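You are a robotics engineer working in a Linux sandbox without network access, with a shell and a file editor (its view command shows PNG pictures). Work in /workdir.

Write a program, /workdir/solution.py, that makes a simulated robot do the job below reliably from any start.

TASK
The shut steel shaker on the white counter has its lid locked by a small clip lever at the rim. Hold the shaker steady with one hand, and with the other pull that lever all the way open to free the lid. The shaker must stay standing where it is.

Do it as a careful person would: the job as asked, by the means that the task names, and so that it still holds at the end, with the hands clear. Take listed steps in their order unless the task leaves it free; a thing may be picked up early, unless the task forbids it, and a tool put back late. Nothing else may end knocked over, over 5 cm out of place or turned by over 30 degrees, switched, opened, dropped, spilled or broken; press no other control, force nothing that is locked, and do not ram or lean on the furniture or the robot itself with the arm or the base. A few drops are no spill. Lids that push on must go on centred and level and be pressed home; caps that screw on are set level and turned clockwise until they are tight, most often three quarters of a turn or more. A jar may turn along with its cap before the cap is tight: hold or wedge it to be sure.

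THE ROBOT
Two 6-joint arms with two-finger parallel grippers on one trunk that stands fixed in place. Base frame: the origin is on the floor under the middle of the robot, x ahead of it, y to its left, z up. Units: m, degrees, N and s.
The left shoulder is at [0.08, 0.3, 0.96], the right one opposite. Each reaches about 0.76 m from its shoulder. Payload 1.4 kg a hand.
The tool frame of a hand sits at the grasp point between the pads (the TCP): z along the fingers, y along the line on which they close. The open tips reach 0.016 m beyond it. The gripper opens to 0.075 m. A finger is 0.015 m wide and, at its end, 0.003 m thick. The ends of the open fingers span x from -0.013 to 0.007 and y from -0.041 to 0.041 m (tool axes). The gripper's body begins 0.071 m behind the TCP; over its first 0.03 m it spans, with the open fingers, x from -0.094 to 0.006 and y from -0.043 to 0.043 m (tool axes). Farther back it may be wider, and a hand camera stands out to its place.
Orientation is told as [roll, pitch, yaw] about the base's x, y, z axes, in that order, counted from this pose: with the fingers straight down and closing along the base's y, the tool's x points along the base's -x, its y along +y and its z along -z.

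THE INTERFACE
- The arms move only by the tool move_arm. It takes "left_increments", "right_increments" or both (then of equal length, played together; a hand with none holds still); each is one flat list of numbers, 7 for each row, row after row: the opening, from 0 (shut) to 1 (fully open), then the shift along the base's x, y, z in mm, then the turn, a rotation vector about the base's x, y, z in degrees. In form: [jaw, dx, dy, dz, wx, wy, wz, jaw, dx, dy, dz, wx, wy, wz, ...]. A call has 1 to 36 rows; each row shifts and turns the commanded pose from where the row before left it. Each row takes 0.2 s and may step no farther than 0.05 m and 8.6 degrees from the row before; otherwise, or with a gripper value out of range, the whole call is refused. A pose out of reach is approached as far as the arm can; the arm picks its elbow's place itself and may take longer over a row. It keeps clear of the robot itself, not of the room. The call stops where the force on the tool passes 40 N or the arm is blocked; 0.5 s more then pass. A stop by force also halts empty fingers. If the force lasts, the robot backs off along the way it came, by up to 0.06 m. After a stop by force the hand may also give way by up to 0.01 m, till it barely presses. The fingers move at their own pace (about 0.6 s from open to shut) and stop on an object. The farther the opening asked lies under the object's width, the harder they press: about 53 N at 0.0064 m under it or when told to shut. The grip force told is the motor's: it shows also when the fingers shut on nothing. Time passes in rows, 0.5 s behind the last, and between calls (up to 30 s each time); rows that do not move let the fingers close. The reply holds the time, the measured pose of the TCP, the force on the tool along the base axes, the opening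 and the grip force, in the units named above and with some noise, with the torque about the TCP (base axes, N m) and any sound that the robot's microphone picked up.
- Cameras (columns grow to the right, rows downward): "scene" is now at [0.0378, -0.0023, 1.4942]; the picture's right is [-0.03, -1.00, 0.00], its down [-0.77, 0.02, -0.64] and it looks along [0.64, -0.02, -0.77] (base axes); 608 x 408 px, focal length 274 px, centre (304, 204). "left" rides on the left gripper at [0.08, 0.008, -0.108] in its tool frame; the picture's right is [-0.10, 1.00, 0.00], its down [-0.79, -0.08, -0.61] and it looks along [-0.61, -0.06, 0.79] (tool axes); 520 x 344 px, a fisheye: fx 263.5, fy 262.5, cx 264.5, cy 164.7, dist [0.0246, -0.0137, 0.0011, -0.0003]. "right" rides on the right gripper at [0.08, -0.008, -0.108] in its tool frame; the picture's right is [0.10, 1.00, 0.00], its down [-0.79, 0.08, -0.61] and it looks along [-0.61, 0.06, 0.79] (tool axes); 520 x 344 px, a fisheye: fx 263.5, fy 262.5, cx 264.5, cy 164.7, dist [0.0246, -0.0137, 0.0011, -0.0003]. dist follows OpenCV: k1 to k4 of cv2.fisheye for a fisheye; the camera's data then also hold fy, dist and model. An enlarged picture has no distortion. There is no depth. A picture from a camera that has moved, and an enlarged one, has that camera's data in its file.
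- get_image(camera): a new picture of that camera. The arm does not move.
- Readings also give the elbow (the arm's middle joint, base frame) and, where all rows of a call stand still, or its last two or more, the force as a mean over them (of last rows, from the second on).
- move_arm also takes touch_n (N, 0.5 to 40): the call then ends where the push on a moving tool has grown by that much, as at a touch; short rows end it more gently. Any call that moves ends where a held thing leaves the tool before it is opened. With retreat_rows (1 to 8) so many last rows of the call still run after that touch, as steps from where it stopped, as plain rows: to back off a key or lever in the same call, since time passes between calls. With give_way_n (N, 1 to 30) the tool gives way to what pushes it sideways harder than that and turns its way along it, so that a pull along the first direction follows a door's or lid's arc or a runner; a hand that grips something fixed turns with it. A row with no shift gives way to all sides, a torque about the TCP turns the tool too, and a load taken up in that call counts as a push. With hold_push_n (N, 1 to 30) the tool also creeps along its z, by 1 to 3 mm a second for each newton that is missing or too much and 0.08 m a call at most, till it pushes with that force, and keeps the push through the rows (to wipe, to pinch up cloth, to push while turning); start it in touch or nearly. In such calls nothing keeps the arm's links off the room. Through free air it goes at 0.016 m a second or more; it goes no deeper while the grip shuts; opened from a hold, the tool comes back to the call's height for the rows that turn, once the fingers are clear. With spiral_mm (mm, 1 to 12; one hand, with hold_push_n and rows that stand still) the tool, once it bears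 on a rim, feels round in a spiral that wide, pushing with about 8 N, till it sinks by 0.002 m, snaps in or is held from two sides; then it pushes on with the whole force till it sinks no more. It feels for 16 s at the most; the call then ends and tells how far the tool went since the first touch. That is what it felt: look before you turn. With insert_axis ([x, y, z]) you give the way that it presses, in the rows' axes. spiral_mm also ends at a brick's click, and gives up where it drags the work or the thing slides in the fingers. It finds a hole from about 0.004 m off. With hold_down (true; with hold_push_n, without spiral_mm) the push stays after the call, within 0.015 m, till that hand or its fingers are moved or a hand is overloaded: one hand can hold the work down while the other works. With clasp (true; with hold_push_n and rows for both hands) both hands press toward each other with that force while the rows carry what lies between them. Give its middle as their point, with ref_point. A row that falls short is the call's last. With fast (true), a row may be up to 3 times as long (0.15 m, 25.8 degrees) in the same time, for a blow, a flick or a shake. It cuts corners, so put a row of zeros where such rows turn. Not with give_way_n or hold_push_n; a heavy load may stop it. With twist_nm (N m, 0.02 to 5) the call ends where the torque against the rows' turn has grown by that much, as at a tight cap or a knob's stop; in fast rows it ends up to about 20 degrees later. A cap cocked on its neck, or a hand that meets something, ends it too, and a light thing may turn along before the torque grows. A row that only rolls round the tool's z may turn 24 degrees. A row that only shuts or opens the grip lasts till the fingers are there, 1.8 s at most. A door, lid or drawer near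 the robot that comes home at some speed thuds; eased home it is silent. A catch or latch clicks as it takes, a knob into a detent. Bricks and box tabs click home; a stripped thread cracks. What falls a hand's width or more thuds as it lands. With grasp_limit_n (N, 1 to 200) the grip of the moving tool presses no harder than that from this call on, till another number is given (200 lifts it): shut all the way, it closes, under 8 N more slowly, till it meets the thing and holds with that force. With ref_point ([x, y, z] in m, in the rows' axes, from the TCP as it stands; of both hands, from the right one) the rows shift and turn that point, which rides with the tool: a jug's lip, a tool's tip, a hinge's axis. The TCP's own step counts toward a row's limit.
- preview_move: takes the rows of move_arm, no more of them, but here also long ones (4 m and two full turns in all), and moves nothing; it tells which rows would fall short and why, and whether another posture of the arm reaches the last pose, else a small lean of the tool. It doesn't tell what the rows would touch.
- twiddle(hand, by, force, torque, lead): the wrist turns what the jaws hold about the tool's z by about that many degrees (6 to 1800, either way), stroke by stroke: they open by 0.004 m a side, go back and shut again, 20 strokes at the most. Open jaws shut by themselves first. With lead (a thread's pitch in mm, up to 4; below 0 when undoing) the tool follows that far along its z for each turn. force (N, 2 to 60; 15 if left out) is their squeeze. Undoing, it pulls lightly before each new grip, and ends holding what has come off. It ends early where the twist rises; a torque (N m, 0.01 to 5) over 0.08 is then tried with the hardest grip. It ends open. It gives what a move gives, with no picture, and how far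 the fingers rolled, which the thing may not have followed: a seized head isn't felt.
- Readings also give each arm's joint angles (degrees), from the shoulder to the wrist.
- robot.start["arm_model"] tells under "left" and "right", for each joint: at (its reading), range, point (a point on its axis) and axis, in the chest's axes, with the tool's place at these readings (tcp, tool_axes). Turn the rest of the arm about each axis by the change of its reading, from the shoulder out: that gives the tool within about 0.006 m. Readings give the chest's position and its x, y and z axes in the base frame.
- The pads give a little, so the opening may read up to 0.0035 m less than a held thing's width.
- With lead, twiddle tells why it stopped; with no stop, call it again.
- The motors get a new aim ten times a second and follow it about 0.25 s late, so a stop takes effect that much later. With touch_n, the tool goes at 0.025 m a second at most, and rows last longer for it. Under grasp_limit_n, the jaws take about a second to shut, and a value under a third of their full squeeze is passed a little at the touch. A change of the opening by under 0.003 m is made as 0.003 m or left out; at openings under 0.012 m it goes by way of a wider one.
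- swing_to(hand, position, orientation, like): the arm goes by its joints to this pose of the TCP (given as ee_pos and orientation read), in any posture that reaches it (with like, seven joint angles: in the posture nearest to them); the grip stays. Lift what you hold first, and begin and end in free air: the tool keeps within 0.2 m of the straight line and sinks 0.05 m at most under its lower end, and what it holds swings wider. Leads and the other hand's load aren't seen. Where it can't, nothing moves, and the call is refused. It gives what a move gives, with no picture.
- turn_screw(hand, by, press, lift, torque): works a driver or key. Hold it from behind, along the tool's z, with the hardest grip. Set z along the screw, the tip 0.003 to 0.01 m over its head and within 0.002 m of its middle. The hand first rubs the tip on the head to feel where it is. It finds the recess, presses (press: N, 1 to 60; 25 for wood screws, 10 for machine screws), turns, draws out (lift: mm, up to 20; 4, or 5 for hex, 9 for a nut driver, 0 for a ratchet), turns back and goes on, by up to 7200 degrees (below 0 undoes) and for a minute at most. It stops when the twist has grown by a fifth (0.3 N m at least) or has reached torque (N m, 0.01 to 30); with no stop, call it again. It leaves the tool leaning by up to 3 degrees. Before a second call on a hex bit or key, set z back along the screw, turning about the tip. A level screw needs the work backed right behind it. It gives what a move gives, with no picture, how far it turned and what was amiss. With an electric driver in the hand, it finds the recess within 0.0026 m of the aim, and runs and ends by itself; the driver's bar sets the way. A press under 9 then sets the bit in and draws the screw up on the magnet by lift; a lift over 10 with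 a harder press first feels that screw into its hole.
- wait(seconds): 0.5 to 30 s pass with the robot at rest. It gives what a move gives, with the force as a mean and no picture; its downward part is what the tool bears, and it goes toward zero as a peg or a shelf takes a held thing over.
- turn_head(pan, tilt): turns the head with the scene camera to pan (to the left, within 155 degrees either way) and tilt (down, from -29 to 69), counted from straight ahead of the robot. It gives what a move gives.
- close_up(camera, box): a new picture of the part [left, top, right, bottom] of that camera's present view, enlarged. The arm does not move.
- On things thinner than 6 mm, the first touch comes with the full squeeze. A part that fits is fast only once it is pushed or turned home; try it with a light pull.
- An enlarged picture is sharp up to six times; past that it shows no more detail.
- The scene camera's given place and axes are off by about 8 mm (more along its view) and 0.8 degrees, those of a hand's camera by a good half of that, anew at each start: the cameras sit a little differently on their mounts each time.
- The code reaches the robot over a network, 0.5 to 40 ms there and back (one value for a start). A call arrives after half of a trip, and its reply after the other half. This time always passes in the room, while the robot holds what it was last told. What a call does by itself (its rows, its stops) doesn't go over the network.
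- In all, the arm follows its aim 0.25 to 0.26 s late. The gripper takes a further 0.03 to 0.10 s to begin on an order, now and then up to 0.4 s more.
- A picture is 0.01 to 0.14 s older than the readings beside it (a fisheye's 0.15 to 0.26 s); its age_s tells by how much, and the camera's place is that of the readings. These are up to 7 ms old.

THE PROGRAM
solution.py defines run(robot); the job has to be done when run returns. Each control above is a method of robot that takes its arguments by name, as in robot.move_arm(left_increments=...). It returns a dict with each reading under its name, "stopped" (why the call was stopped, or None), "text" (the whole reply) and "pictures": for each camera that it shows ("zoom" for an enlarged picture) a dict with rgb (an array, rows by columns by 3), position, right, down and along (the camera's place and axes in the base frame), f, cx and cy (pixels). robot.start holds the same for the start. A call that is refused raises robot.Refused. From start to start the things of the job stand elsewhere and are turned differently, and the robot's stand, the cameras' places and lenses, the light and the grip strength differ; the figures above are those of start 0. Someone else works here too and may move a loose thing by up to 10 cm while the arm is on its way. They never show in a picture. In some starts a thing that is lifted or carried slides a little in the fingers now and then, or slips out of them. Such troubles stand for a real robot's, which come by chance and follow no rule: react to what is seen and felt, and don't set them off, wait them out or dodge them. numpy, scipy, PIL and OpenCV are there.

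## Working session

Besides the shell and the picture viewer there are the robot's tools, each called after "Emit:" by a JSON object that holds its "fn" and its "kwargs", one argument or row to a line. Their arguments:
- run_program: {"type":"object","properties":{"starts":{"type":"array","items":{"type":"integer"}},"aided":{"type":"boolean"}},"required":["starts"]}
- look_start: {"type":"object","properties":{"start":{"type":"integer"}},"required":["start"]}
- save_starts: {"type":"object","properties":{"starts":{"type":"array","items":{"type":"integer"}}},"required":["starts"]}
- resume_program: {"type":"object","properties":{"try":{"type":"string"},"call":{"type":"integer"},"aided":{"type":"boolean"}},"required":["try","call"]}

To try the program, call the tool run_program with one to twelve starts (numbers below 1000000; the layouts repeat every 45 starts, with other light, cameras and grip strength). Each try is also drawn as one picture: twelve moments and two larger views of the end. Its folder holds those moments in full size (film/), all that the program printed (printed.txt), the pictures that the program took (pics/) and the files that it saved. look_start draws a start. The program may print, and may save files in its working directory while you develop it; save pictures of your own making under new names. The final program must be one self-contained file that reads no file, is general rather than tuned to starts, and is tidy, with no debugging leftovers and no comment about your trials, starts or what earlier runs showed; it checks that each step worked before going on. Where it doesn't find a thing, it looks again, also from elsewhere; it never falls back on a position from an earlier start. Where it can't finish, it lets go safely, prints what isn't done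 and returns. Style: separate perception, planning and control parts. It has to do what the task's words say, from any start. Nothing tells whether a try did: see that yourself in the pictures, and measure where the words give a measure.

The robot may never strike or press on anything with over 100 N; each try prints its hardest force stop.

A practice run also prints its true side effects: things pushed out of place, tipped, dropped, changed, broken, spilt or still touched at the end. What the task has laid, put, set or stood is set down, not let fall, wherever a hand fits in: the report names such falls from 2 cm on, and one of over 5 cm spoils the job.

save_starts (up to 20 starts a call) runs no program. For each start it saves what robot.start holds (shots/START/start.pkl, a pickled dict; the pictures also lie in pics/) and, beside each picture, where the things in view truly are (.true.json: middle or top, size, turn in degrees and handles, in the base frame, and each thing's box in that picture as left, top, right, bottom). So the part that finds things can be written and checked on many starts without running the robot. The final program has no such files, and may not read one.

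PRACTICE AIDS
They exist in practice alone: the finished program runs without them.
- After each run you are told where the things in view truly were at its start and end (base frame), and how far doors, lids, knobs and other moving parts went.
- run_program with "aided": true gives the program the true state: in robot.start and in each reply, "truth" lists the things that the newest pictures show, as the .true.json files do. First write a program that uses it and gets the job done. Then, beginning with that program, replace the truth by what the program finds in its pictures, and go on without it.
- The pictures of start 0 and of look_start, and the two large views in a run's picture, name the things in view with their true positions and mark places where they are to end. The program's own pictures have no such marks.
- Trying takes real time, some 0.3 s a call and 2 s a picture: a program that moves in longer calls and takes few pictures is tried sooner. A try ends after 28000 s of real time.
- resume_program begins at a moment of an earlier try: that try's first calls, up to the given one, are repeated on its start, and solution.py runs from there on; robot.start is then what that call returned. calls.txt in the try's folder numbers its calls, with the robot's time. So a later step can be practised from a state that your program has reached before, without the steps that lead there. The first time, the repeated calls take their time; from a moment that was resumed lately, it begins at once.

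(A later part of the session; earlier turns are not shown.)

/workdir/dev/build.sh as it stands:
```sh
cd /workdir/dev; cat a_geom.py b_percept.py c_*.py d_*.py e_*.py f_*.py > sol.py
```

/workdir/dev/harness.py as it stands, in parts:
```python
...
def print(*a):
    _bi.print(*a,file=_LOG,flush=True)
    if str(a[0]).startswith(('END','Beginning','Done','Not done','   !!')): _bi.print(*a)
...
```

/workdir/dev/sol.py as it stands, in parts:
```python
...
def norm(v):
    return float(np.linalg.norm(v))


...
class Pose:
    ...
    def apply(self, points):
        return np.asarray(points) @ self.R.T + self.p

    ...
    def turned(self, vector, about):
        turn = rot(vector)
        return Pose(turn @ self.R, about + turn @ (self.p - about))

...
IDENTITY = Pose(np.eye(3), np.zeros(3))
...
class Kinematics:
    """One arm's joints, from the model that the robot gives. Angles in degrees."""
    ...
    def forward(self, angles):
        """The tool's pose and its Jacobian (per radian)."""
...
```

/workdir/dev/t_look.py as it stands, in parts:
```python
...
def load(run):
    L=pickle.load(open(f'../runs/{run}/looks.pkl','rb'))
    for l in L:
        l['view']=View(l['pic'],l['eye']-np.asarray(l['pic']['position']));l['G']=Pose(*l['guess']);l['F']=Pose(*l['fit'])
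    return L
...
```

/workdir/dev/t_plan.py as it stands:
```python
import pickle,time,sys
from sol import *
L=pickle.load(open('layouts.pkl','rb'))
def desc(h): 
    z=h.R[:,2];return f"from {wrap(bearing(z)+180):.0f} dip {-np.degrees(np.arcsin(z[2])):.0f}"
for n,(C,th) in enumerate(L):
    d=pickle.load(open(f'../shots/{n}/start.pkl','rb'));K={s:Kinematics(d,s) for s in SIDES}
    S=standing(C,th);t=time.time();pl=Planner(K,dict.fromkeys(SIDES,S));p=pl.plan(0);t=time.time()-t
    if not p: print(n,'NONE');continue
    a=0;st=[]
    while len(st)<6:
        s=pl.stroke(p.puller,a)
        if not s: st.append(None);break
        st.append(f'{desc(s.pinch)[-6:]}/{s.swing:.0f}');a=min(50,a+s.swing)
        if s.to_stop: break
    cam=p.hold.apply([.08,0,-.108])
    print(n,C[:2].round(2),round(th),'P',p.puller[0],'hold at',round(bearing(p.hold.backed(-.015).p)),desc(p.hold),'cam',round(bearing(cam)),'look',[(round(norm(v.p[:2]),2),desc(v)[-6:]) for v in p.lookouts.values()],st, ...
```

```bash
cd /workdir; ls runs/022_start17; sed -n 1,5p runs/022_start17/calls.txt | cut -c1-300; tail -12 runs/022_start17/calls.txt | cut -c1-300; cd dev; sh build.sh; python - <<'E'
import pickle
from sol import *
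np.set_printoptions(precision=3,suppress=True,linewidth=200)
d=pickle.load(open('../shots/17/start.pkl','rb'))
K=Kinematics(d,'left')
print(K.low,K.high,K.rest);print(K.points);print(K.axes);print(K.tool.p)
for q3 in (0,2,5,10,15,20,25,30,35,40,50):
    q=np.array([-6,41.6,q3,60,89,1.4]);t,J=K.forward(q)
    # wrist point
    motion=IDENTITY;P=[]
    for point, axis, change in zip(K.points, K.axes, q - K.rest):
        P.append(motion.apply(point));motion = motion @ IDENTITY.turned(change * axis, point)
    print(q3, 'shoulder->joint4', norm(P[3]-P[1]), 'det',np.linalg.det(J))
E
python t_plan.py
```

```text
calls.txt
film
film.png
log.txt
looks.pkl
pics
printed.txt
solution.py
1 1.6 s move_arm
2 3.3 s move_arm
3 3.3 s close_up
4 3.4 s close_up
5 3.4 s get_image
102 156.8 s move_arm
103 156.8 s close_up
104 158.4 s close_up
105 161.0 s move_arm
106 162.5 s move_arm
107 164.0 s move_arm
108 166.2 s move_arm
109 168.5 s move_arm
110 173.0 s move_arm
111 173.9 s move_arm
112 173.9 s get_image
113 175.1 s close_up
[-148.  -88.    2.  -88.    2. -118.] [173. 118. 175.  88. 178. 118.] [-0.27  4.76 87.38 87.43 89.6  -0.28]
[[0.06  0.3   0.919]
 [0.08  0.3   0.96 ]
 [0.102 0.3   1.223]
 [0.349 0.301 1.274]
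 [0.389 0.301 1.201]
 [0.35  0.301 1.165]]
[[ 0.     0.    -1.   ]
 [-0.005  1.     0.   ]
 [-0.005  1.     0.   ]
 [-0.005  1.     0.   ]
 [ 1.     0.005  0.007]
 [-0.008  0.007  1.   ]]
[0.307 0.3   1.034]
0 shoulder->joint4 0.5125668764250075 det -0.006105274256171655
2 shoulder->joint4 0.5135672843820486 det -0.005328155378892109
5 shoulder->joint4 0.5147746484477064 det -0.00408494894500216
10 shoulder->joint4 0.5160030305586994 det -0.0018268030960576175
15 shoulder->joint4 0.516249680803985 det 0.0006262324851202019
20 shoulder->joint4 0.5155141289403349 det 0.003225452991122514
25 shoulder->joint4 0.5137977773150447 det 0.0059176629059855225
30 shoulder->joint4 0.5111038982425319 det 0.008646596118976144
35 shoulder->joint4 0.5074376278847137 det 0.011354431202651193
40 shoulder->joint4 0.5028059566514974 det 0.013983357293271936
50 shoulder->joint4 0.4906835627003964 det 0.018782672186118177
0 [ 0.56 -0.08] 136 P l hold at 85 from 85 dip 25 cam 57 look [(0.15, 'dip 25'), (0.18, 'dip 10')] ['dip 10/20', 'dip 30/36'] q [  9.  13. 106.   0.  61.  75.] 0.1s
1 [0.49 0.11] 111 P l hold at 85 from 85 dip 25 cam 57 look [(0.15, 'dip 25'), (0.18, 'dip 14')] ['dip 14/20', 'dip 35/36'] q [ 51.  14. 104.   1. 122. 107.] 0.1s
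2 [0.63 0.  ] 119 P l hold at 85 from 85 dip 25 cam 57 look [(0.15, 'dip 25'), (0.18, 'dip 10')] ['dip 10/20', 'dip 30/36'] q [24. 25. 90. -1. 90. 90.] 0.1s
3 [ 0.53 -0.25] 156 P l hold at 85 from 85 dip 25 cam 57 look [(0.11, 'dip 25'), (0.18, 'dip 10')] ['dip 10/20', 'dip 25/32', 'dip 20/6'] q [-19.  32.  72.  55.  27.  23.] 0.6s
4 [ 0.63 -0.04] 198 P r hold at -85 from -85 dip 25 cam -57 look [(0.15, 'dip 25'), (0.18, 'dip 10')] ['dip 10/20', 'dip 30/36'] q [14. 56. 35. 36. 44. 61.] 0.4s
5 [ 0.47 -0.11] 126 P l hold at 85 from 85 dip 25 cam 57 look [(0.15, 'dip 25'), (0.18, 'dip 10')] ['dip 10/20', 'dip 30/36'] q [ 10. -14. 133.  -3.  71.  81.] 0.1s
6 [0.6  0.02] 226 P r hold at -85 from -85 dip 25 cam -57 look [(0.15, 'dip 25'), (0.18, 'dip 10')] ['dip 10/20', 'dip 30/36'] q [16. 22. 95.  0. 69. 80.] 0.1s
7 [ 0.65 -0.14] 189 P r hold at -55 from -55 dip 25 cam -27 look [(0.15, 'dip 25'), (0.18, 'dip 10')] ['dip 10/20', 'dip 30/36'] q [29. 54. 43. 19. 75. 83.] 0.2s
8 [ 0.67 -0.09] 121 P l hold at 85 from 85 dip 25 cam 57 look [(0.15, 'dip 25'), (0.18, 'dip 10')] ['dip 10/20', 'dip 20/28', 'dip 20/8'] q [11. 29. 85.  2. 76. 83.] 0.1s
9 [0.61 0.11] 220 P r hold at -85 from -85 dip 25 cam -57 look [(0.15, 'dip 25'), (0.18, 'dip 10')] ['dip 10/20', 'dip 30/36'] q [ 2. 25. 89.  9. 51. 68.] 0.2s
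10 [0.4  0.15] 121 P l hold at 85 from 85 dip 25 cam 57 look [(0.15, 'dip 25'), (0.15, 'dip 24')] ['dip 14/20', 'dip 35/36'] q [ 61.   9. 110.   0. 122. 107.] 0.1s
11 [0.49 0.2 ] 239 P r hold at -85 from -85 dip 25 cam -57 look [(0.15, 'dip 25'), (0.18, 'dip 10')] ['dip 10/20', 'dip 30/36'] q [ -6. -12. 131.  -1.  61.  75.] 0.1s
12 [ 0.6  -0.02] 156 P l hold at 85 from 85 dip 25 cam 57 look [(0.15, 'dip 25'), (0.18, 'dip 10')] ['dip 10/20', 'dip 30/36'] q [10. 37. 69. 20. 46. 63.] 0.5s
13 [ 0.7  -0.08] 237 P r hold at -85 from -85 dip 25 cam -57 look [(0.15, 'dip 25'), (0.18, 'dip 10')] ['dip 10/20', 'dip 25/32', 'dip 20/6'] q [27. 51. 48. 16. 89. 90.] 0.1s
14 [ 0.47 -0.14] 208 P r hold at -85 from -85 dip 25 cam -57 look [(0.15, 'dip 25'), (0.18, 'dip 10')] ['dip 10/20', 'dip 30/36'] q [36. 21. 97. -1. 72. 81.] 0.1s
15 [ 0.6  -0.04] 255 P r hold at -85 from -85 dip 25 cam -57 look [(0.15, 'dip 25'), (0.18, 'dip 10')] ['dip 10/20', 'dip 25/32', 'dip 20/6'] q [ 37.  24.  92.   2. 114. 102.] 0.1s
16 [ 0.63 -0.03] 194 P r hold at -78 from -78 dip 25 cam -50 look [(0.15, 'dip 25'), (0.18, 'dip 10')] ['dip 10/20', 'dip 30/36'] q [14. 53. 42. 31. 47. 64.] 0.3s
17 [ 0.74 -0.  ] 132 P l hold at 78 from 78 dip 25 cam 50 look [(0.15, 'dip 25'), (0.18, 'dip 10')] ['dip 10/20', 'dip 15/24', 'dip 20/12'] q [17. 57. 38. 21. 78. 84.] 0.1s
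18 [ 0.55 -0.14] 251 P r hold at -85 from -85 dip 25 cam -57 look [(0.15, 'dip 25'), (0.14, 'dip 18')] ['dip 18/20', 'dip 35/36'] q [ 48.  29.  83.   7. 121. 106.] 0.2s
19 [0.53 0.1 ] 144 P l hold at 85 from 85 dip 25 cam 57 look [(0.15, 'dip 25'), (0.18, 'dip 10')] ['dip 10/20', 'dip 30/36'] q [30. 21. 96. -1. 74. 82.] 0.1s
20 [0.57 0.03] 131 P l hold at 85 from 85 dip 25 cam 57 look [(0.15, 'dip 25'), (0.18, 'dip 10')] ['dip 10/20', 'dip 30/36'] q [ 25.  18. 101.  -3.  80.  85.] 0.1s
21 [ 0.56 -0.03] 252 P r hold at -85 from -85 dip 25 cam -57 look [(0.15, 'dip 25'), (0.18, 'dip 10')] ['dip 10/20', 'dip 30/36'] q [ 38.  14. 105.  -2. 113. 101.] 0.1s
22 [0.56 0.01] 227 P r hold at -85 from -85 dip 25 cam -57 look [(0.15, 'dip 25'), (0.18, 'dip 10')] ['dip 10/20', 'dip 30/36'] q [ 20.  14. 106.  -3.  73.  82.] 0.1s
23 [ 0.6  -0.01] 198 P r hold at -85 from -85 dip 25 cam -57 look [(0.15, 'dip 25'), (0.18, 'dip 10')] ['dip 10/20', 'dip 30/36'] q [12. 44. 56. 29. 42. 58.] 0.2s
24 [ 0.5  -0.17] 110 P l hold at 85 from 85 dip 25 cam 57 look [(0.15, 'dip 25'), (0.18, 'dip 10')] ['dip 10/20', 'dip 30/36'] q [  8. -14. 134.  -4.  84.  87.] 0.1s
25 [ 0.63 -0.12] 163 P l hold at 78 from 78 dip 25 cam 50 look [(0.15, 'dip 25'), (0.18, 'dip 10')] ['dip 10/20', 'dip 30/36'] q [-2. 47. 50. 38. 36. 50.] 0.8s
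26 [0.62 0.07] 257 P r hold at -85 from -85 dip 25 cam -57 look [(0.15, 'dip 25'), (0.18, 'dip 10')] ['dip 10/20', 'dip 15/24', 'dip 20/12'] q [ 23.  16. 103.  -3. 103.  96.] 0.1s
27 [0.62 0.06] 146 P l hold at 85 from 85 dip 25 cam 57 look [(0.15, 'dip 25'), (0.18, 'dip 10')] ['dip 10/20', 'dip 30/36'] q [21. 37. 71. 10. 63. 76.] 0.1s
28 [0.53 0.2 ] 202 P r hold at -85 from -85 dip 25 cam -57 look [(0.13, 'dip 25'), (0.18, 'dip 10')] ['dip 10/20', 'dip 30/36'] q [-13.  28.  78.  47.  28.  30.] 0.2s
29 [0.65 0.1 ] 131 P l hold at 85 from 85 dip 25 cam 57 look [(0.15, 'dip 25'), (0.18, 'dip 10')] ['dip 10/20', 'dip 30/36'] q [29. 43. 62. 10. 83. 87.] 0.1s
30 [0.58 0.03] 210 P r hold at -85 from -85 dip 25 cam -57 look [(0.15, 'dip 25'), (0.18, 'dip 10')] ['dip 10/20', 'dip 30/36'] q [11. 27. 86. 10. 51. 67.] 1.1s
31 [0.51 0.01] 177 P l hold at 85 from 85 dip 25 cam 57 look [(0.15, 'dip 25'), (0.18, 'dip 10')] ['dip 10/20', 'dip 30/36'] q [12. 38. 64. 40. 32. 42.] 0.2s
32 [ 0.51 -0.11] 186 P r hold at -85 from -85 dip 25 cam -57 look [(0.15, 'dip 25'), (0.18, 'dip 10')] ['dip 10/20', 'dip 30/36'] q [24. 40. 64. 25. 42. 59.] 0.1s
33 [0.48 0.02] 141 P l hold at 85 from 85 dip 25 cam 57 look [(0.15, 'dip 25'), (0.18, 'dip 10')] ['dip 10/20', 'dip 30/36'] q [ 25.   4. 118.  -5.  71.  81.] 0.1s
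34 [ 0.61 -0.01] 207 P r hold at -85 from -85 dip 25 cam -57 look [(0.15, 'dip 25'), (0.18, 'dip 10')] ['dip 10/20', 'dip 30/36'] q [14. 37. 70. 16. 51. 68.] 1.4s
35 [ 0.49 -0.29] 184 P r hold at -70 from -70 dip 25 cam -42 look [(0.15, 'dip 25'), (0.18, 'dip 10')] ['dip 10/20', 'dip 30/36'] q [45. 55. 40. 22. 71. 81.] 0.2s
36 [ 0.46 -0.08] 212 P r hold at -85 from -85 dip 25 cam -57 look [(0.15, 'dip 25'), (0.18, 'dip 10')] ['dip 10/20', 'dip 30/36'] q [ 31.   9. 111.  -4.  70.  80.] 0.1s
37 [ 0.71 -0.11] 189 P r hold at -55 from -55 dip 16 cam -28 look [(0.16, 'dip 16'), (0.18, 'dip 10')] ['dip 10/20', 'dip 30/36'] q [23. 63. 34. 10. 68. 83.] 0.7s
38 [0.58 0.  ] 128 P l hold at 85 from 85 dip 25 cam 57 look [(0.15, 'dip 25'), (0.18, 'dip 10')] ['dip 10/20', 'dip 30/36'] q [ 23.  16. 103.  -4.  81.  86.] 0.1s
39 [0.54 0.11] 157 P l hold at 85 from 85 dip 25 cam 57 look [(0.15, 'dip 25'), (0.18, 'dip 10')] ['dip 10/20', 'dip 30/36'] q [27. 33. 78.  9. 58. 73.] 0.1s
40 [0.54 0.08] 151 P l hold at 85 from 85 dip 25 cam 57 look [(0.15, 'dip 25'), (0.18, 'dip 10')] ['dip 10/20', 'dip 30/36'] q [25. 26. 89.  4. 62. 76.] 0.1s
41 [0.61 0.04] 253 P r hold at -85 from -85 dip 25 cam -57 look [(0.15, 'dip 25'), (0.18, 'dip 10')] ['dip 10/20', 'dip 25/32', 'dip 20/6'] q [ 26.  16. 103.  -3. 103.  96.] 0.1s
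42 [0.72 0.02] 155 P l hold at 62 from 62 dip 25 cam 34 look [(0.15, 'dip 25'), (0.18, 'dip 10')] ['dip 10/20', 'dip 30/36'] q [17. 53. 44. 19. 72. 81.] 0.2s
43 [ 0.62 -0.04] 117 P l hold at 85 from 85 dip 25 cam 57 look [(0.15, 'dip 25'), (0.18, 'dip 10')] ['dip 10/20', 'dip 30/36'] q [ 21.  18. 101.  -4.  89.  89.] 0.1s
44 [0.49 0.04] 184 P l hold at 85 from 85 dip 25 cam 57 look [(0.13, 'dip 25'), (0.18, 'dip 10')] ['dip 10/20', 'dip 30/36'] q [16. 42. 57. 49. 30. 36.] 0.1s
```

```bash
cd /workdir/runs; for d in 021_* 022_*; do echo == $d; grep -B1 "lever read" $d/log.txt | grep -v '^--' | sed 's/.*lev=//' | paste - - | tr -s ' \t' ' ' | tr '\n' ';'; echo; grep -B1 "jaws . (0.0, 200)" $d/log.txt | grep -v '^--' | sed 's/.*| tip/tip/; s/|.*//; s/.*->/->/; s/ F .*//' | paste - -; done; grep -h " look " 02[12]_*/log.txt | awk '{print $3,$4}' | sed 's/^[lr]//' | awk '{k=(NF==1)?"n":$1; v=$NF; print k,v}' | sort -k1,1 -k2,2n | awk '{a[$1]=a[$1]" "$2} END{for(k in a){n=split(a[k],b," "); print k,n,b[1],b[2],b[3],b[4],b[5],"med",b[int(n/2)]}}'
```

```text
== 021_start0

== 021_start18

== 021_start37

== 022_start10
20.2 lever read 20.0;50.0 lever read 50.0;
tip [ 57.3  -0.2 160.3] dip 14 yaw 0.3 roll -0.0 o 0.035 	-> 0.0155
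== 022_start17
0.0 lever read 0.0;20.1 lever read 20.0;44.2 lever read 43.5;47.3 lever read 47.0;
tip [ 57.1  -0.7 160.2] dip 10 yaw 0.2 roll -0.2 o 0.035 	-> 0.019
tip [ 59.3  -0.9 161.6] dip 10 yaw 0.2 roll 0.1 o 0.035 	-> 0.0155
== 022_start18
18.7 lever read 19.0;49.6 lever read 49.5;49.5 lever read 49.5;
tip [ 57.8  -0.2 158.5] dip 14 yaw 0.1 roll 0.1 o 0.035 	-> 0.0156
== 022_start26
0.0 lever read 0.0;20.0 lever read 20.5;43.6 lever read 44.0;50.0 lever read 50.0;
tip [ 57.8  -0.5 159.9] dip 10 yaw -0.2 roll 0.0 o 0.035 	-> 0.019
tip [ 59.1  -0.4 161.7] dip 10 yaw -0.4 roll -0.3 o 0.035 	-> 0.0155
== 022_start35
0.0 lever read 0.0;19.4 lever read 20.5;49.6 lever read 49.5;
tip [ 56.8  -1.  161.6] dip 10 yaw 0.3 roll 0.1 o 0.035 	-> 0.0191
tip [ 58.7   0.8 161.2] dip 10 yaw -0.3 roll -0.1 o 0.035 	-> 0.0156
== 022_start44
19.9 lever read 19.0;50.0 lever read 50.0;
tip [ 55.9  -1.3 159.1] dip 10 yaw 0.3 roll 0.0 o 0.035 	-> 0.0157
n 109 0.21 0.22 0.22 0.23 0.23 med 0.27
W 12 0.24 0.26 0.26 0.26 0.26 med 0.27
? 49 0.21 0.22 0.22 0.22 0.23 med 0.26grep: 021_start0/log.txt: No such file or directory
grep: 021_start0/log.txt: No such file or directory
grep: 021_start18/log.txt: No such file or directory
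grep: 021_start18/log.txt: No such file or directory
grep: 021_start37/log.txt: No such file or directory
grep: 021_start37/log.txt: No such file or directory
```

```bash
cd /workdir/runs; cat 022_start26/log.txt | cut -c1-200
```

```text
calib left True [-3.4 -0.4  5.7]
calib right True [ 8.9 -5.  -3.3]
  6 survey [639.6  79.7 900. ] 257 (0.5,)  T:d=[0 0 0] yaw+0 tilt0 lev=0.0
plan: puller right hold at -85 from -85 dip 25
  8 look lW 0.31 mv [ 18.1 -15.3  14.4] [ 2.2  3.  -2. ] | wallgap 85.0 lidgap 43.6 r_u 101 dip 28 F [ 4.3 -2.   1. ] | T:d=[0 0 0] yaw+0 tilt0 lev=0.0
  9 look rW 0.27 mv [  3.3 -16.8   1.1] [0.9 0.3 1.4] | tip [165.4  14.1 181.3] dip 10 yaw -1.7 roll 0.7 o 0.035 | T:d=[0 0 0] yaw+0 tilt0 lev=0.0
plan: puller right hold at -85 from -85 dip 25
 11 look l  0.30 mv [-1.9 -0.6 -0.8] [0.2 0.3 0.1] | wallgap 48.3 lidgap 38.0 r_u 67 dip 25 F [-3.6  2.1 -0.6] | T:d=[0 0 0] yaw+0 tilt0 lev=0.0
 13 look l  0.28 mv [-3.7 -0.8 -0.5] [ 0.1 -0.1  0.2] | wallgap 18.3 lidgap 18.3 r_u 37 dip 25 F [-4.7  1.9 -0.8] | T:d=[0 0 0] yaw+0 tilt0 lev=0.0
 15 look l  0.27 mv [-0.3 -1.4 -0.6] [-0.   0.1 -0.1] | wallgap 1.1 lidgap 7.4 r_u 20 dip 25 F [-5.2  0.5 -1.2] | T:d=[0 0 0] yaw+0 tilt0 lev=0.0
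 17 look l  0.27 mv [ 2.9 -0.8 -2.9] [-0.3  0.1 -0.5] | wallgap 1.8 lidgap -2.2 r_u 20 dip 25 F [-1.3  1.5  7. ] | T:d=[0 0 0] yaw+0 tilt0 lev=0.0
 18 narrow 0.0727 F [-3.1  0.3  5.8] grasp 4.1
 21 look r  0.28 mv [1.6 2.4 0.3] [-0.1 -0.1 -0.6] | tip [115.2  -0.9 170.9] dip 10 yaw 0.7 roll -0.4 o 0.035 | T:d=[ 1 -1  0] yaw+0 tilt0 lev=0.0
 23 look r  0.28 mv [0.  0.5 0.1] [-0.   0.1  0. ] | tip [ 92.5  -0.1 168.8] dip 10 yaw -0.1 roll -0.2 o 0.035 | T:d=[ 1 -1  0] yaw+0 tilt0 lev=0.0
 25 look r  0.27 mv [ 0.1  0.4 -0.2] [ 0. -0.  0.] | tip [ 76.    0.1 163.8] dip 10 yaw -0.1 roll -0.2 o 0.035 | T:d=[ 1 -1  0] yaw+0 tilt0 lev=0.0
 27 look r  0.22 mv [ 0.3 -0.   0.5] [-0.   0.1  0.4] | tip [ 57.8  -0.5 159.9] dip 10 yaw -0.2 roll 0.0 o 0.035 | T:d=[ 1 -1  0] yaw+0 tilt0 lev=0.0
 28 jaws r (0.0, 200) -> 0.019 F [ 3.  -0.7  1.9] T:d=[ 1 -1  0] yaw+0 tilt0 lev=0.0
 29 jaws r (0.035,) -> 0.035 F [-6.9 -1.5 -1.6] T:d=[ 1 -1  0] yaw+0 tilt0 lev=0.0
 32 look l? 0.26 mv [-0.8  0.7 -0.3] [-0.1  0.1  0.6] | wallgap 1.0 lidgap -1.8 r_u 21 dip 25 F [-1.8  1.   5.6] | T:d=[ 1 -1  0] yaw+0 tilt0 lev=0.0
    lever read 0.0
 33 look r  0.27 mv [2.4 2.  0.6] [ 0.1  0.3 -0.4] | tip [ 89.5  -1.6 162.1] dip 10 yaw 0.1 roll 0.7 o 0.035 | T:d=[ 1 -1  0] yaw+0 tilt0 lev=0.0
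 35 look r  0.28 mv [-0.1  0.1 -0.1] [ 0.  -0.2  0. ] | tip [ 93.    0.9 166.7] dip 10 yaw -0.3 roll 0.0 o 0.035 | T:d=[ 1 -1  0] yaw+0 tilt0 lev=0.0
 37 look r  0.26 mv [-2.9 -2.  -0.9] [-0.1 -0.1  0.2] | tip [ 78.4   2.8 165.4] dip 10 yaw -0.5 roll -0.5 o 0.035 | T:d=[ 1 -1  0] yaw+0 tilt0 lev=0.0
 39 look r  0.24 mv [0.8 0.5 0.3] [-0.1 -0.   0.1] | tip [ 59.1  -0.4 161.7] dip 10 yaw -0.4 roll -0.3 o 0.035 | T:d=[ 1 -1  0] yaw+0 tilt0 lev=0.0
 40 jaws r (0.0, 200) -> 0.0155 F [-3.6 -2.5 -0.9] T:d=[ 1 -1  0] yaw+0 tilt0 lev=0.0
 41 narrow 0.0693 F [-2.9  1.   6. ] grasp 4.3
 43 look r? 0.27 mv [ 2.4  3.4 -0.8] [ 0.1 -0.9 -1. ] | tip [ 65.1  -0.2 159.9] dip -1 yaw 0.3 roll -0.1 o 0.0158 | T:d=[ 2 -1  0] yaw+0 tilt0 lev=9.6
 44 narrow 0.0658 F [-1.8  0.4  4.9] grasp 2.7
 46 look r? 0.25 mv [ 1.2  2.9 -1.9] [ 0.1 -0.3 -0.5] | tip [ 71.2  -0.2 158.2] dip -11 yaw -0.0 roll 0.1 o 0.0158 | T:d=[ 3 -1  0] yaw+0 tilt0 lev=19.9
 47 jaws r (0.035,) -> 0.0348 F [-2.6 -0.2  1.9] T:d=[ 3 -1  0] yaw+0 tilt0 lev=20.0
 49 look l? 0.26 mv [-0.3  2.6 -0.1] [-0.1 -0.2 -0.8] | wallgap 1.1 lidgap -2.1 r_u 24 dip 25 F [-2.3  0.9  4.4] | T:d=[ 3 -1  0] yaw+0 tilt0 lev=20.0
    lever read 20.5
 50 look r  0.27 mv [ 0.1 -0.3  0.3] [ 0.2 -0.  -0.2] | tip [104.9   0.  148.5] dip -11 yaw 0.1 roll 1.1 o 0.0348 | T:d=[ 3 -1  0] yaw+0 tilt0 lev=20.0
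 53 look r  0.28 mv [-2.2 -2.7  2.2] [-0.3  1.2  1.4] | tip [ 99.8   2.8 159.2] dip 16 yaw -1.9 roll -0.6 o 0.0348 | T:d=[ 3 -1  0] yaw+0 tilt0 lev=20.0
 55 look r  0.25 mv [-2.  -2.5  0.3] [0.  0.1 0.7] | tip [ 81.9   0.5 155.4] dip 15 yaw -0.6 roll 0.3 o 0.0348 | T:d=[ 3 -1  0] yaw+0 tilt0 lev=20.0
 65 look r  0.24 mv [2.  2.1 0.4] [-0.1  0.2 -0.4] | tip [ 60.9  -2.  150.6] dip 15 yaw 0.5 roll -0.1 o 0.0348 | T:d=[ 4 -1  0] yaw+0 tilt0 lev=20.0
 68 look r  0.24 mv [ 0.8  1.2 -0.1] [-0.  -0.2 -0.3] | tip [ 61.3  -1.1 151.8] dip 15 yaw 0.5 roll -0.2 o 0.0348 | T:d=[ 4 -1  0] yaw+0 tilt0 lev=20.0
 69 jaws r (0.0, 35) -> 0.0158 F [-0.6 -0.3 -0.3] T:d=[ 4 -1  0] yaw+0 tilt0 lev=20.0
 70 narrow 0.063 F [-2.1  0.9  4.2] grasp 3.1
 72 look r? 0.27 mv [ 0.6  0.7 -0.6] [ 0.2 -0.6 -0.3] | tip [ 66.5  -0.1 147.2] dip 2 yaw 0.5 roll -0.1 o 0.0158 | T:d=[ 4 -1  0] yaw+0 tilt0 lev=32.0
 73 narrow 0.0595 F [-2.   0.4  4.8] grasp 2.7
 75 look r? 0.26 mv [ 0.9  2.5 -1.6] [ 0.1 -0.5 -0.1] | tip [ 70.3  -0.4 144.9] dip -10 yaw 0.3 roll 0.2 o 0.0158 | T:d=[ 5 -2  0] yaw+0 tilt0 lev=43.6
 76 jaws r (0.035,) -> 0.0348 F [ 4.3  1.4 -0.7] T:d=[ 5 -2  0] yaw+0 tilt0 lev=43.6
 78 look l? 0.26 mv [-1.4  2.6 -0.8] [-0.5 -0.3  0.9] | wallgap 1.4 lidgap -1.8 r_u 28 dip 24 F [-2.4 -0.2  4.3] | T:d=[ 5 -2  0] yaw+0 tilt0 lev=43.6
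    lever read 44.0
 79 look r  0.28 mv [-0.6 -0.2 -0.5] [ 0.1 -0.5 -0.2] | tip [103.3  -0.2 134.9] dip -10 yaw 0.1 roll 0.8 o 0.0348 | T:d=[ 5 -2  0] yaw+0 tilt0 lev=43.6
 82 look r  0.25 mv [-4.8 -4.6  3.2] [-0.3  1.   1.1] | tip [112.5   4.2 147.1] dip 16 yaw -1.4 roll -0.9 o 0.0348 | T:d=[ 5 -2  0] yaw+0 tilt0 lev=43.6
 84 look r  0.23 mv [ 0.6 -0.  -0.9] [-0.2  0.2  0.4] | tip [ 89.9  -2.3 143.3] dip 15 yaw -0.6 roll 0.6 o 0.0348 | T:d=[ 5 -2  0] yaw+0 tilt0 lev=43.6
 86 look r  0.22 mv [0.7 0.5 0.1] [0.  0.  0.2] | tip [ 73.7  -1.1 139.1] dip 15 yaw -0.3 roll 0.0 o 0.0348 | T:d=[ 5 -2  0] yaw+0 tilt0 lev=43.7
 87 jaws r (0.0, 35) -> 0.0158 F [-2.1 -0.8  0.4] T:d=[ 5 -2  0] yaw+0 tilt0 lev=43.6
 88 narrow 0.056 F [-0.7 -0.7  5.4] grasp 3.6
 90 look r? 0.27 mv [ 2.7  3.4 -1. ] [ 0.2 -0.3 -0.9] | tip [ 74.    0.3 138.6] dip 2 yaw 0.7 roll -0.5 o 0.0158 | T:d=[ 6 -1  0] yaw+1 tilt0 lev=50.0
 91 jaws r (0.035,) -> 0.0348 F [0.9 0.6 2.3] T:d=[ 6 -1  0] yaw+1 tilt0 lev=50.0
 94 look l? 0.26 mv [-0.8  0.8  0.6] [0.7 0.3 0.3] | wallgap 1.6 lidgap -2.3 r_u 29 dip 25 F [ 0.4 -0.6  4.6] | T:d=[ 6 -1  0] yaw+1 tilt0 lev=50.0
    lever read 50.0
 95 look r  0.28 mv [ 0.1 -0.2 -0.1] [ 0.  -0.2  0. ] | tip [108.7   2.  141.1] dip 1 yaw 0.4 roll -0.7 o 0.0348 | T:d=[ 6 -1  0] yaw+1 tilt0 lev=50.0
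 96 jaws r (0.035,) -> 0.0348 F [ 1.2  0.4 -1.2] T:d=[ 6 -1  0] yaw+1 tilt0 lev=50.0
 98 jaws l (0.075,) -> 0.075 F [-2.   0.5  5.2] T:d=[ 7 -1  0] yaw+1 tilt0 lev=50.0
103 survey [646.1  78.7 900. ] 258 (50.0,)  T:d=[ 7 -1  0] yaw+1 tilt0 lev=50.0
Done: the lever is open and the shaker stands.
END clock 157.3 max tilt 0  T:d=[ 7 -1  0] yaw+1 tilt0 lev=50.0
```

```bash
cd /workdir; printf 'def run(robot):\n    pass\n' > solution.py
```

```text
(no output)
```

Emit:
{"fn": "resume_program", "kwargs": {
  "try": "022_start26",
  "call": 42
}}

```text
start 26: the program ran to its end; ended at 67 s after 0 calls; force stops 0; side effects: shaker hand is still touched; shaker hand lid is still touched; shaker hand clip is still touched; picture: runs/023_start26/film.png
truly, at the start (base frame, m): front steel shaker middle [0.628, 0.078, 0.982], turned -51.0 degrees; front steel shaker clip middle [0.611, 0.019, 1.05], turned to 0.0 degrees (shut 0.0, open 50.0); front steel shaker lid middle [0.624, 0.074, 1.058], turned to -0.0 degrees (shut 0.0, open 105.0)
truly, at the end (base frame, m): front steel shaker middle [0.63, 0.077, 0.982], turned -51.0 degrees; front steel shaker clip middle [0.612, 0.014, 1.049], turned to 9.6 degrees (shut 0.0, open 50.0); front steel shaker lid middle [0.626, 0.073, 1.058], turned to -0.0 degrees (shut 0.0, open 105.0)
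truly, parts that move: front steel shaker clip turns from 0 (shut) to 50 (open) degrees: 0 at the start, 0 to 9.6 on the way, 9.6 at the end; front steel shaker lid turns from 0 (shut) to 105 (open) degrees: -0 at the start, -0 to -0 on the way, -0 at the end
```

Emit:
{"fn": "resume_program", "kwargs": {
  "try": "022_start26",
  "call": 76
}}

```text
start 26: the program ran to its end; ended at 113 s after 0 calls; force stops 0; side effects: shaker hand is still touched; shaker hand lid is still touched; picture: runs/024_start26/film.png
truly, at the start (base frame, m): front steel shaker middle [0.628, 0.078, 0.982], turned -51.0 degrees; front steel shaker clip middle [0.611, 0.019, 1.05], turned to 0.0 degrees (shut 0.0, open 50.0); front steel shaker lid middle [0.624, 0.074, 1.058], turned to -0.0 degrees (shut 0.0, open 105.0)
truly, at the end (base frame, m): front steel shaker middle [0.633, 0.076, 0.982], turned -51.0 degrees; front steel shaker clip middle [0.613, 0.001, 1.041], turned to 43.6 degrees (shut 0.0, open 50.0); front steel shaker lid middle [0.629, 0.072, 1.058], turned to -0.0 degrees (shut 0.0, open 105.0)
truly, parts that move: front steel shaker clip turns from 0 (shut) to 50 (open) degrees: 0 at the start, 0 to 43.6 on the way, 43.6 at the end; front steel shaker lid turns from 0 (shut) to 105 (open) degrees: -0 at the start, -0 to -0 on the way, -0 at the end
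```

```bash
cd /workdir/runs; for s in 10 18 35 44; do echo == $s; grep -E "jaws . \(0.035|narrow|wallgap" 022_start$s/log.txt | sed 's/mv.*| wall/wall/' | cut -c1-130| tail -n +5; done
```

```text
== 10
 17 look r  0.26 wallgap 4.3 lidgap -1.0 r_u 23 dip 26 F [-2.5 -2.7  6.5] | T:d=[1 1 0] yaw-1 tilt0 lev=0.0
 18 narrow 0.0725 F [-2.3 -3.7  6.1] grasp 3.2
 28 narrow 0.069 F [-1.  -3.6  5.4] grasp 3.9
 31 narrow 0.0666 F [-2.3 -2.8  5.1] grasp 3.8
 34 jaws l (0.035,) -> 0.0346 F [ 1.7 -0.4  0.2] T:d=[4 2 0] yaw+1 tilt0 lev=20.2
 37 look r? 0.24 wallgap 4.4 lidgap -1.8 r_u 27 dip 25 F [-2.4 -2.7  5. ] | T:d=[4 2 0] yaw+1 tilt0 lev=20.2
 52 narrow 0.0627 F [-3.6 -2.3  4.5] grasp 2.7
 55 narrow 0.059 F [-1.5 -2.2  4.5] grasp 2.9
 58 narrow 0.0565 F [-2.3 -2.3  4.4] grasp 2.3
 61 jaws l (0.035,) -> 0.0347 F [ 0.5 -1.2 -0.3] T:d=[7 4 0] yaw+3 tilt0 lev=50.0
 64 look r? 0.26 wallgap 4.1 lidgap -1.0 r_u 31 dip 25 F [-1.2 -2.3  4.4] | T:d=[7 4 0] yaw+3 tilt0 lev=50.0
 66 jaws l (0.035,) -> 0.0347 F [ 0.  -1.  -0.4] T:d=[7 4 0] yaw+3 tilt0 lev=50.0
== 18
 18 look l  0.29 wallgap 1.7 lidgap -1.9 r_u 21 dip 25 F [ 0.1 -1.2  5.3] | T:d=[0 0 0] yaw+0 tilt0 lev=0.0
 19 narrow 0.0727 F [-0.7 -0.6  5.4] grasp 4.6
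 30 narrow 0.0689 F [-2.7  2.   4.9] grasp 1.9
 33 narrow 0.0665 F [-2.4  0.   4.1] grasp 3.3
 36 jaws r (0.035,) -> 0.0348 F [-0.6  0.6  1.3] T:d=[3 0 0] yaw+2 tilt0 lev=18.7
 38 look l? 0.28 wallgap 1.6 lidgap -2.1 r_u 24 dip 25 F [-2.4  0.6  4.1] | T:d=[3 0 0] yaw+2 tilt0 lev=18.7
 57 narrow 0.0629 F [ 0.1 -0.4  6.1] grasp 3.4
 60 narrow 0.059 F [-1.9  2.   3.4] grasp 2.5
 63 narrow 0.0566 F [-1.1  1.5  3.6] grasp 3.1
 66 jaws r (0.035,) -> 0.0348 F [ 2.7 -0.4  0.2] T:d=[4 0 0] yaw+3 tilt0 lev=49.6
 68 look l? 0.29 wallgap 2.0 lidgap -2.5 r_u 29 dip 25 F [-1.9  1.4  4.6] | T:d=[4 0 0] yaw+3 tilt0 lev=49.6
 79 narrow 0.053 F [-1.3  1.3  5. ] grasp 3.5
 82 jaws r (0.035,) -> 0.0346 F [ 2.7 -0.5  0.2] T:d=[ 5 -1  0] yaw+3 tilt0 lev=49.5
 84 look l? 0.29 wallgap 2.1 lidgap -1.8 r_u 31 dip 25 F [-0.9 -0.5  4.5] | T:d=[ 5 -1  0] yaw+3 tilt0 lev=49.5
 86 jaws r (0.035,) -> 0.0346 F [-3.8  3.8 -1.1] T:d=[ 5 -1  0] yaw+3 tilt0 lev=49.5
== 35
 17 look l  0.26 wallgap 2.0 lidgap -1.3 r_u 21 dip 25 F [-4.6  5.5  4. ] | T:d=[ 0 -1  0] yaw+0 tilt0 lev=0.0
 18 narrow 0.0725 F [-4.   5.1  2.6] grasp 2.6
 29 jaws r (0.035,) -> 0.035 F [-1.8  0.3 -0.9] T:d=[ 0 -1  0] yaw-1 tilt0 lev=0.0
 31 look l? 0.23 wallgap 1.2 lidgap -1.8 r_u 21 dip 25 F [-5.1  4.7  3.7] | T:d=[ 0 -1  0] yaw-1 tilt0 lev=0.0
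 39 narrow 0.0688 F [-4.2  4.9  3.8] grasp 1.9
 42 narrow 0.066 F [-3.9  5.6  2.7] grasp 2.3
 45 jaws r (0.035,) -> 0.0345 F [ 0.1 -0.6 -0.4] T:d=[ 3 -2  0] yaw-1 tilt0 lev=19.4
 47 look l? 0.23 wallgap 2.2 lidgap -1.7 r_u 25 dip 25 F [-4.2  5.4  3.8] | T:d=[ 3 -2  0] yaw-1 tilt0 lev=19.4
 59 narrow 0.0626 F [-4.8  5.9  3.6] grasp 1.8
 62 narrow 0.06 F [0.6 0.8 5.6] grasp 3.5
 65 narrow 0.0566 F [0.4 2.4 5. ] grasp 3.3
 68 jaws r (0.035,) -> 0.0347 F [-1.8  0.1  2.6] T:d=[ 7 -3  0] yaw-3 tilt0 lev=49.6
 70 look l? 0.26 wallgap 1.1 lidgap -2.2 r_u 28 dip 25 F [0.  1.2 5. ] | T:d=[ 7 -3  0] yaw-3 tilt0 lev=49.6
 72 jaws r (0.035,) -> 0.0347 F [ 2.7 -1.4  1.4] T:d=[ 7 -3  0] yaw-3 tilt0 lev=49.6
== 44
 19 look r  0.21 wallgap 2.5 lidgap -1.8 r_u 21 dip 26 F [ 3.5 -0.5  8.3] | T:d=[0 0 0] yaw+0 tilt0 lev=0.0
 20 narrow 0.0724 F [-5.7 -1.4  3.4] grasp 2.6
 34 narrow 0.069 F [ 1.1 -0.6  6. ] grasp 4.2
 37 narrow 0.0655 F [-3.5 -0.6  4.2] grasp 3.2
 40 jaws l (0.035,) -> 0.0346 F [-0.2  1.1  1.5] T:d=[0 2 0] yaw+1 tilt0 lev=19.9
 42 look r? 0.21 wallgap 2.7 lidgap -1.7 r_u 26 dip 24 F [-3.7 -2.2  4. ] | T:d=[0 2 0] yaw+1 tilt0 lev=19.9
 57 narrow 0.0629 F [-3.8 -2.   3. ] grasp 3.1
 60 narrow 0.0592 F [-3.3 -1.3  4.3] grasp 3.1
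 63 narrow 0.0566 F [-4.1 -1.6  3.6] grasp 2.5
 66 jaws l (0.035,) -> 0.0349 F [-0.2  0.5  1.9] T:d=[0 4 0] yaw+0 tilt0 lev=50.0
 68 look r? 0.23 wallgap 2.6 lidgap -1.5 r_u 30 dip 24 F [-3.6 -1.5  4. ] | T:d=[0 4 0] yaw+0 tilt0 lev=50.0
 70 jaws l (0.035,) -> 0.0349 F [ 2.6 -2.5 -0.5] T:d=[0 4 0] yaw+0 tilt0 lev=50.0
```

Emit:
{"fn": "resume_program", "kwargs": {
  "try": "022_start17",
  "call": 47
}}

```text
start 17: the program ran to its end; ended at 73 s after 0 calls; force stops 0; side effects: shaker hand is still touched; shaker hand lid is still touched; picture: runs/025_start17/film.png
truly, at the start (base frame, m): front steel shaker middle [0.744, -0.007, 0.982], turned -176.0 degrees; front steel shaker clip middle [0.706, 0.041, 1.05], turned to 0.0 degrees (shut 0.0, open 50.0)
truly, at the end (base frame, m): front steel shaker middle [0.748, -0.005, 0.982], turned -177.0 degrees; front steel shaker clip middle [0.705, 0.05, 1.047], turned to 20.1 degrees (shut 0.0, open 50.0); front steel shaker lid middle [0.748, 0.001, 1.058], turned to -0.0 degrees (shut 0.0, open 105.0)
truly, parts that move: front steel shaker clip turns from 0 (shut) to 50 (open) degrees: 0 at the start, 0 to 20.1 on the way, 20.1 at the end; front steel shaker lid turns from 0 (shut) to 105 (open) degrees: -0 at the start, -0 to -0 on the way, -0 at the end
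```

Emit:
{"fn": "resume_program", "kwargs": {
  "try": "022_start17",
  "call": 101
}}

```text
start 17: the program ran to its end; ended at 154 s after 0 calls; force stops 0; side effects: shaker hand lid is still touched; picture: runs/026_start17/film.png
truly, at the start (base frame, m): front steel shaker middle [0.744, -0.007, 0.982], turned -176.0 degrees; front steel shaker clip middle [0.706, 0.041, 1.05], turned to 0.0 degrees (shut 0.0, open 50.0)
truly, at the end (base frame, m): front steel shaker middle [0.753, -0.006, 0.982], turned 177.0 degrees; front steel shaker clip middle [0.71, 0.06, 1.04], turned to 47.3 degrees (shut 0.0, open 50.0); front steel shaker lid middle [0.753, 0.0, 1.058], turned to -0.0 degrees (shut 0.0, open 105.0)
truly, parts that move: front steel shaker clip turns from 0 (shut) to 50 (open) degrees: 0 at the start, 0 to 47.4 on the way, 47.3 at the end; front steel shaker lid turns from 0 (shut) to 105 (open) degrees: -0 at the start, -0 to -0 on the way, -0 at the end
```

Emit:
{"fn": "resume_program", "kwargs": {
  "try": "022_start10",
  "call": 34
}}

```text
start 10: the program ran to its end; ended at 56 s after 0 calls; force stops 0; side effects: shaker hand is still touched; shaker hand lid is still touched; picture: runs/027_start10/film.png
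truly, at the start (base frame, m): front steel shaker middle [0.401, 0.144, 0.982], turned 173.0 degrees; front steel shaker clip middle [0.373, 0.199, 1.05], turned to 0.0 degrees (shut 0.0, open 50.0); front steel shaker lid middle [0.402, 0.15, 1.058], turned to -0.0 degrees (shut 0.0, open 105.0)
truly, at the end (base frame, m): front steel shaker middle [0.405, 0.146, 0.982], turned 174.0 degrees; front steel shaker clip middle [0.371, 0.207, 1.047], turned to 20.2 degrees (shut 0.0, open 50.0); front steel shaker lid middle [0.406, 0.152, 1.058], turned to -0.0 degrees (shut 0.0, open 105.0)
truly, parts that move: front steel shaker clip turns from 0 (shut) to 50 (open) degrees: 0 at the start, 0 to 20.2 on the way, 20.2 at the end; front steel shaker lid turns from 0 (shut) to 105 (open) degrees: -0 at the start, -0 to -0 on the way, -0 at the end
```

Emit:
{"fn": "resume_program", "kwargs": {
  "try": "022_start10",
  "call": 61
}}

```text
start 10: the program ran to its end; ended at 96 s after 0 calls; force stops 0; side effects: shaker hand lid is still touched; picture: runs/028_start10/film.png
truly, at the start (base frame, m): front steel shaker middle [0.401, 0.144, 0.982], turned 173.0 degrees; front steel shaker clip middle [0.373, 0.199, 1.05], turned to 0.0 degrees (shut 0.0, open 50.0); front steel shaker lid middle [0.402, 0.15, 1.058], turned to -0.0 degrees (shut 0.0, open 105.0)
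truly, at the end (base frame, m): front steel shaker middle [0.408, 0.148, 0.982], turned 176.0 degrees; front steel shaker clip middle [0.367, 0.216, 1.039], turned to 50.0 degrees (shut 0.0, open 50.0); front steel shaker lid middle [0.408, 0.154, 1.058], turned to -0.0 degrees (shut 0.0, open 105.0)
truly, parts that move: front steel shaker clip turns from 0 (shut) to 50 (open) degrees: 0 at the start, 0 to 50 on the way, 50 at the end; front steel shaker lid turns from 0 (shut) to 105 (open) degrees: -0 at the start, -0 to -0 on the way, -0 at the end
```

Emit:
{"fn": "resume_program", "kwargs": {
  "try": "022_start35",
  "call": 68
}}

```text
start 35: the program ran to its end; ended at 109 s after 0 calls; force stops 0; side effects: shaker hand lid is still touched; picture: runs/029_start35/film.png
truly, at the start (base frame, m): front steel shaker middle [0.499, -0.293, 0.982], turned -124.0 degrees; front steel shaker clip middle [0.437, -0.294, 1.05], turned to 0.0 degrees (shut 0.0, open 50.0); front steel shaker lid middle [0.494, -0.29, 1.058], turned to -0.0 degrees (shut 0.0, open 105.0)
truly, at the end (base frame, m): front steel shaker middle [0.506, -0.296, 0.982], turned -127.0 degrees; front steel shaker clip middle [0.426, -0.294, 1.039], turned to 49.6 degrees (shut 0.0, open 50.0); front steel shaker lid middle [0.501, -0.292, 1.058], turned to -0.0 degrees (shut 0.0, open 105.0)
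truly, parts that move: front steel shaker clip turns from 0 (shut) to 50 (open) degrees: 0 at the start, 0 to 50 on the way, 49.6 at the end; front steel shaker lid turns from 0 (shut) to 105 (open) degrees: -0 at the start, -0 to -0 on the way, -0 at the end
```

Emit:
{"fn": "resume_program", "kwargs": {
  "try": "022_start44",
  "call": 40
}}

```text
start 44: the program ran to its end; ended at 60 s after 0 calls; force stops 0; side effects: shaker hand is still touched; shaker hand lid is still touched; picture: runs/030_start44/film.png
truly, at the start (base frame, m): front steel shaker middle [0.492, 0.034, 0.982], turned -124.0 degrees; front steel shaker clip middle [0.43, 0.033, 1.05], turned to 0.0 degrees (shut 0.0, open 50.0); front steel shaker lid middle [0.487, 0.037, 1.058], turned to -0.0 degrees (shut 0.0, open 105.0)
truly, at the end (base frame, m): front steel shaker middle [0.492, 0.036, 0.982], turned -123.0 degrees; front steel shaker clip middle [0.422, 0.034, 1.047], turned to 19.9 degrees (shut 0.0, open 50.0); front steel shaker lid middle [0.487, 0.039, 1.058], turned to -0.0 degrees (shut 0.0, open 105.0)
truly, parts that move: front steel shaker clip turns from 0 (shut) to 50 (open) degrees: 0 at the start, 0 to 19.9 on the way, 19.9 at the end; front steel shaker lid turns from 0 (shut) to 105 (open) degrees: -0 at the start, -0 to -0 on the way, -0 at the end
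```

Emit:
{"fn": "resume_program", "kwargs": {
  "try": "022_start18",
  "call": 66
}}

```text
start 18: the program ran to its end; ended at 101 s after 0 calls; force stops 0; side effects: shaker hand lid is still touched; picture: runs/031_start18/film.png
truly, at the start (base frame, m): front steel shaker middle [0.558, -0.133, 0.982], turned -57.0 degrees; front steel shaker clip middle [0.535, -0.19, 1.05], turned to 0.0 degrees (shut 0.0, open 50.0); front steel shaker lid middle [0.553, -0.136, 1.058], turned to -0.0 degrees (shut 0.0, open 105.0)
truly, at the end (base frame, m): front steel shaker middle [0.562, -0.133, 0.982], turned -54.0 degrees; front steel shaker clip middle [0.538, -0.209, 1.039], turned to 49.6 degrees (shut 0.0, open 50.0); front steel shaker lid middle [0.558, -0.137, 1.058], turned to -0.0 degrees (shut 0.0, open 105.0)
truly, parts that move: front steel shaker clip turns from 0 (shut) to 50 (open) degrees: 0 at the start, 0 to 50 on the way, 49.6 at the end; front steel shaker lid turns from 0 (shut) to 105 (open) degrees: -0 at the start, -0 to -0 on the way, -0 at the end
```

Emit:
{"fn": "resume_program", "kwargs": {
  "try": "022_start10",
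  "call": 53
}}

```text
start 10: the program ran to its end; ended at 84 s after 0 calls; force stops 0; side effects: shaker hand is still touched; shaker hand lid is still touched; shaker hand clip is still touched; picture: runs/032_start10/film.png
truly, at the start (base frame, m): front steel shaker middle [0.401, 0.144, 0.982], turned 173.0 degrees; front steel shaker clip middle [0.373, 0.199, 1.05], turned to 0.0 degrees (shut 0.0, open 50.0); front steel shaker lid middle [0.402, 0.15, 1.058], turned to -0.0 degrees (shut 0.0, open 105.0)
truly, at the end (base frame, m): front steel shaker middle [0.406, 0.147, 0.982], turned 175.0 degrees; front steel shaker clip middle [0.369, 0.211, 1.045], turned to 32.0 degrees (shut 0.0, open 50.0); front steel shaker lid middle [0.407, 0.153, 1.058], turned to -0.0 degrees (shut 0.0, open 105.0)
truly, parts that move: front steel shaker clip turns from 0 (shut) to 50 (open) degrees: 0 at the start, 0 to 32 on the way, 32 at the end; front steel shaker lid turns from 0 (shut) to 105 (open) degrees: -0 at the start, -0 to -0 on the way, -0 at the end
```

Emit:
{"fn": "resume_program", "kwargs": {
  "try": "022_start10",
  "call": 56
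}}

```text
start 10: the program ran to its end; ended at 88 s after 0 calls; force stops 0; side effects: shaker hand is still touched; shaker hand lid is still touched; shaker hand clip is still touched; picture: runs/033_start10/film.png
truly, at the start (base frame, m): front steel shaker middle [0.401, 0.144, 0.982], turned 173.0 degrees; front steel shaker clip middle [0.373, 0.199, 1.05], turned to 0.0 degrees (shut 0.0, open 50.0); front steel shaker lid middle [0.402, 0.15, 1.058], turned to -0.0 degrees (shut 0.0, open 105.0)
truly, at the end (base frame, m): front steel shaker middle [0.407, 0.147, 0.982], turned 175.0 degrees; front steel shaker clip middle [0.367, 0.214, 1.041], turned to 43.8 degrees (shut 0.0, open 50.0); front steel shaker lid middle [0.407, 0.153, 1.058], turned to -0.0 degrees (shut 0.0, open 105.0)
truly, parts that move: front steel shaker clip turns from 0 (shut) to 50 (open) degrees: 0 at the start, 0 to 43.8 on the way, 43.8 at the end; front steel shaker lid turns from 0 (shut) to 105 (open) degrees: -0 at the start, -0 to -0 on the way, -0 at the end
```

Emit:
{"fn": "resume_program", "kwargs": {
  "try": "022_start10",
  "call": 59
}}

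```text
start 10: the program ran to its end; ended at 93 s after 0 calls; force stops 0; side effects: shaker hand lid is still touched; shaker hand clip is still touched; picture: runs/034_start10/film.png
truly, at the start (base frame, m): front steel shaker middle [0.401, 0.144, 0.982], turned 173.0 degrees; front steel shaker clip middle [0.373, 0.199, 1.05], turned to 0.0 degrees (shut 0.0, open 50.0); front steel shaker lid middle [0.402, 0.15, 1.058], turned to -0.0 degrees (shut 0.0, open 105.0)
truly, at the end (base frame, m): front steel shaker middle [0.408, 0.148, 0.982], turned 175.0 degrees; front steel shaker clip middle [0.367, 0.216, 1.039], turned to 50.0 degrees (shut 0.0, open 50.0); front steel shaker lid middle [0.408, 0.154, 1.058], turned to -0.0 degrees (shut 0.0, open 105.0)
truly, parts that move: front steel shaker clip turns from 0 (shut) to 50 (open) degrees: 0 at the start, 0 to 50 on the way, 50 at the end; front steel shaker lid turns from 0 (shut) to 105 (open) degrees: -0 at the start, -0 to -0 on the way, -0 at the end
```

Emit:
{"fn": "resume_program", "kwargs": {
  "try": "022_start35",
  "call": 63
}}

```text
start 35: the program ran to its end; ended at 102 s after 0 calls; force stops 0; side effects: shaker hand lid is still touched; shaker hand clip is still touched; picture: runs/035_start35/film.png
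truly, at the start (base frame, m): front steel shaker middle [0.499, -0.293, 0.982], turned -124.0 degrees; front steel shaker clip middle [0.437, -0.294, 1.05], turned to 0.0 degrees (shut 0.0, open 50.0); front steel shaker lid middle [0.494, -0.29, 1.058], turned to -0.0 degrees (shut 0.0, open 105.0)
truly, at the end (base frame, m): front steel shaker middle [0.504, -0.295, 0.982], turned -126.0 degrees; front steel shaker clip middle [0.427, -0.294, 1.042], turned to 42.4 degrees (shut 0.0, open 50.0); front steel shaker lid middle [0.499, -0.292, 1.058], turned to -0.0 degrees (shut 0.0, open 105.0)
truly, parts that move: front steel shaker clip turns from 0 (shut) to 50 (open) degrees: 0 at the start, 0 to 42.4 on the way, 42.4 at the end; front steel shaker lid turns from 0 (shut) to 105 (open) degrees: -0 at the start, -0 to -0 on the way, -0 at the end
```

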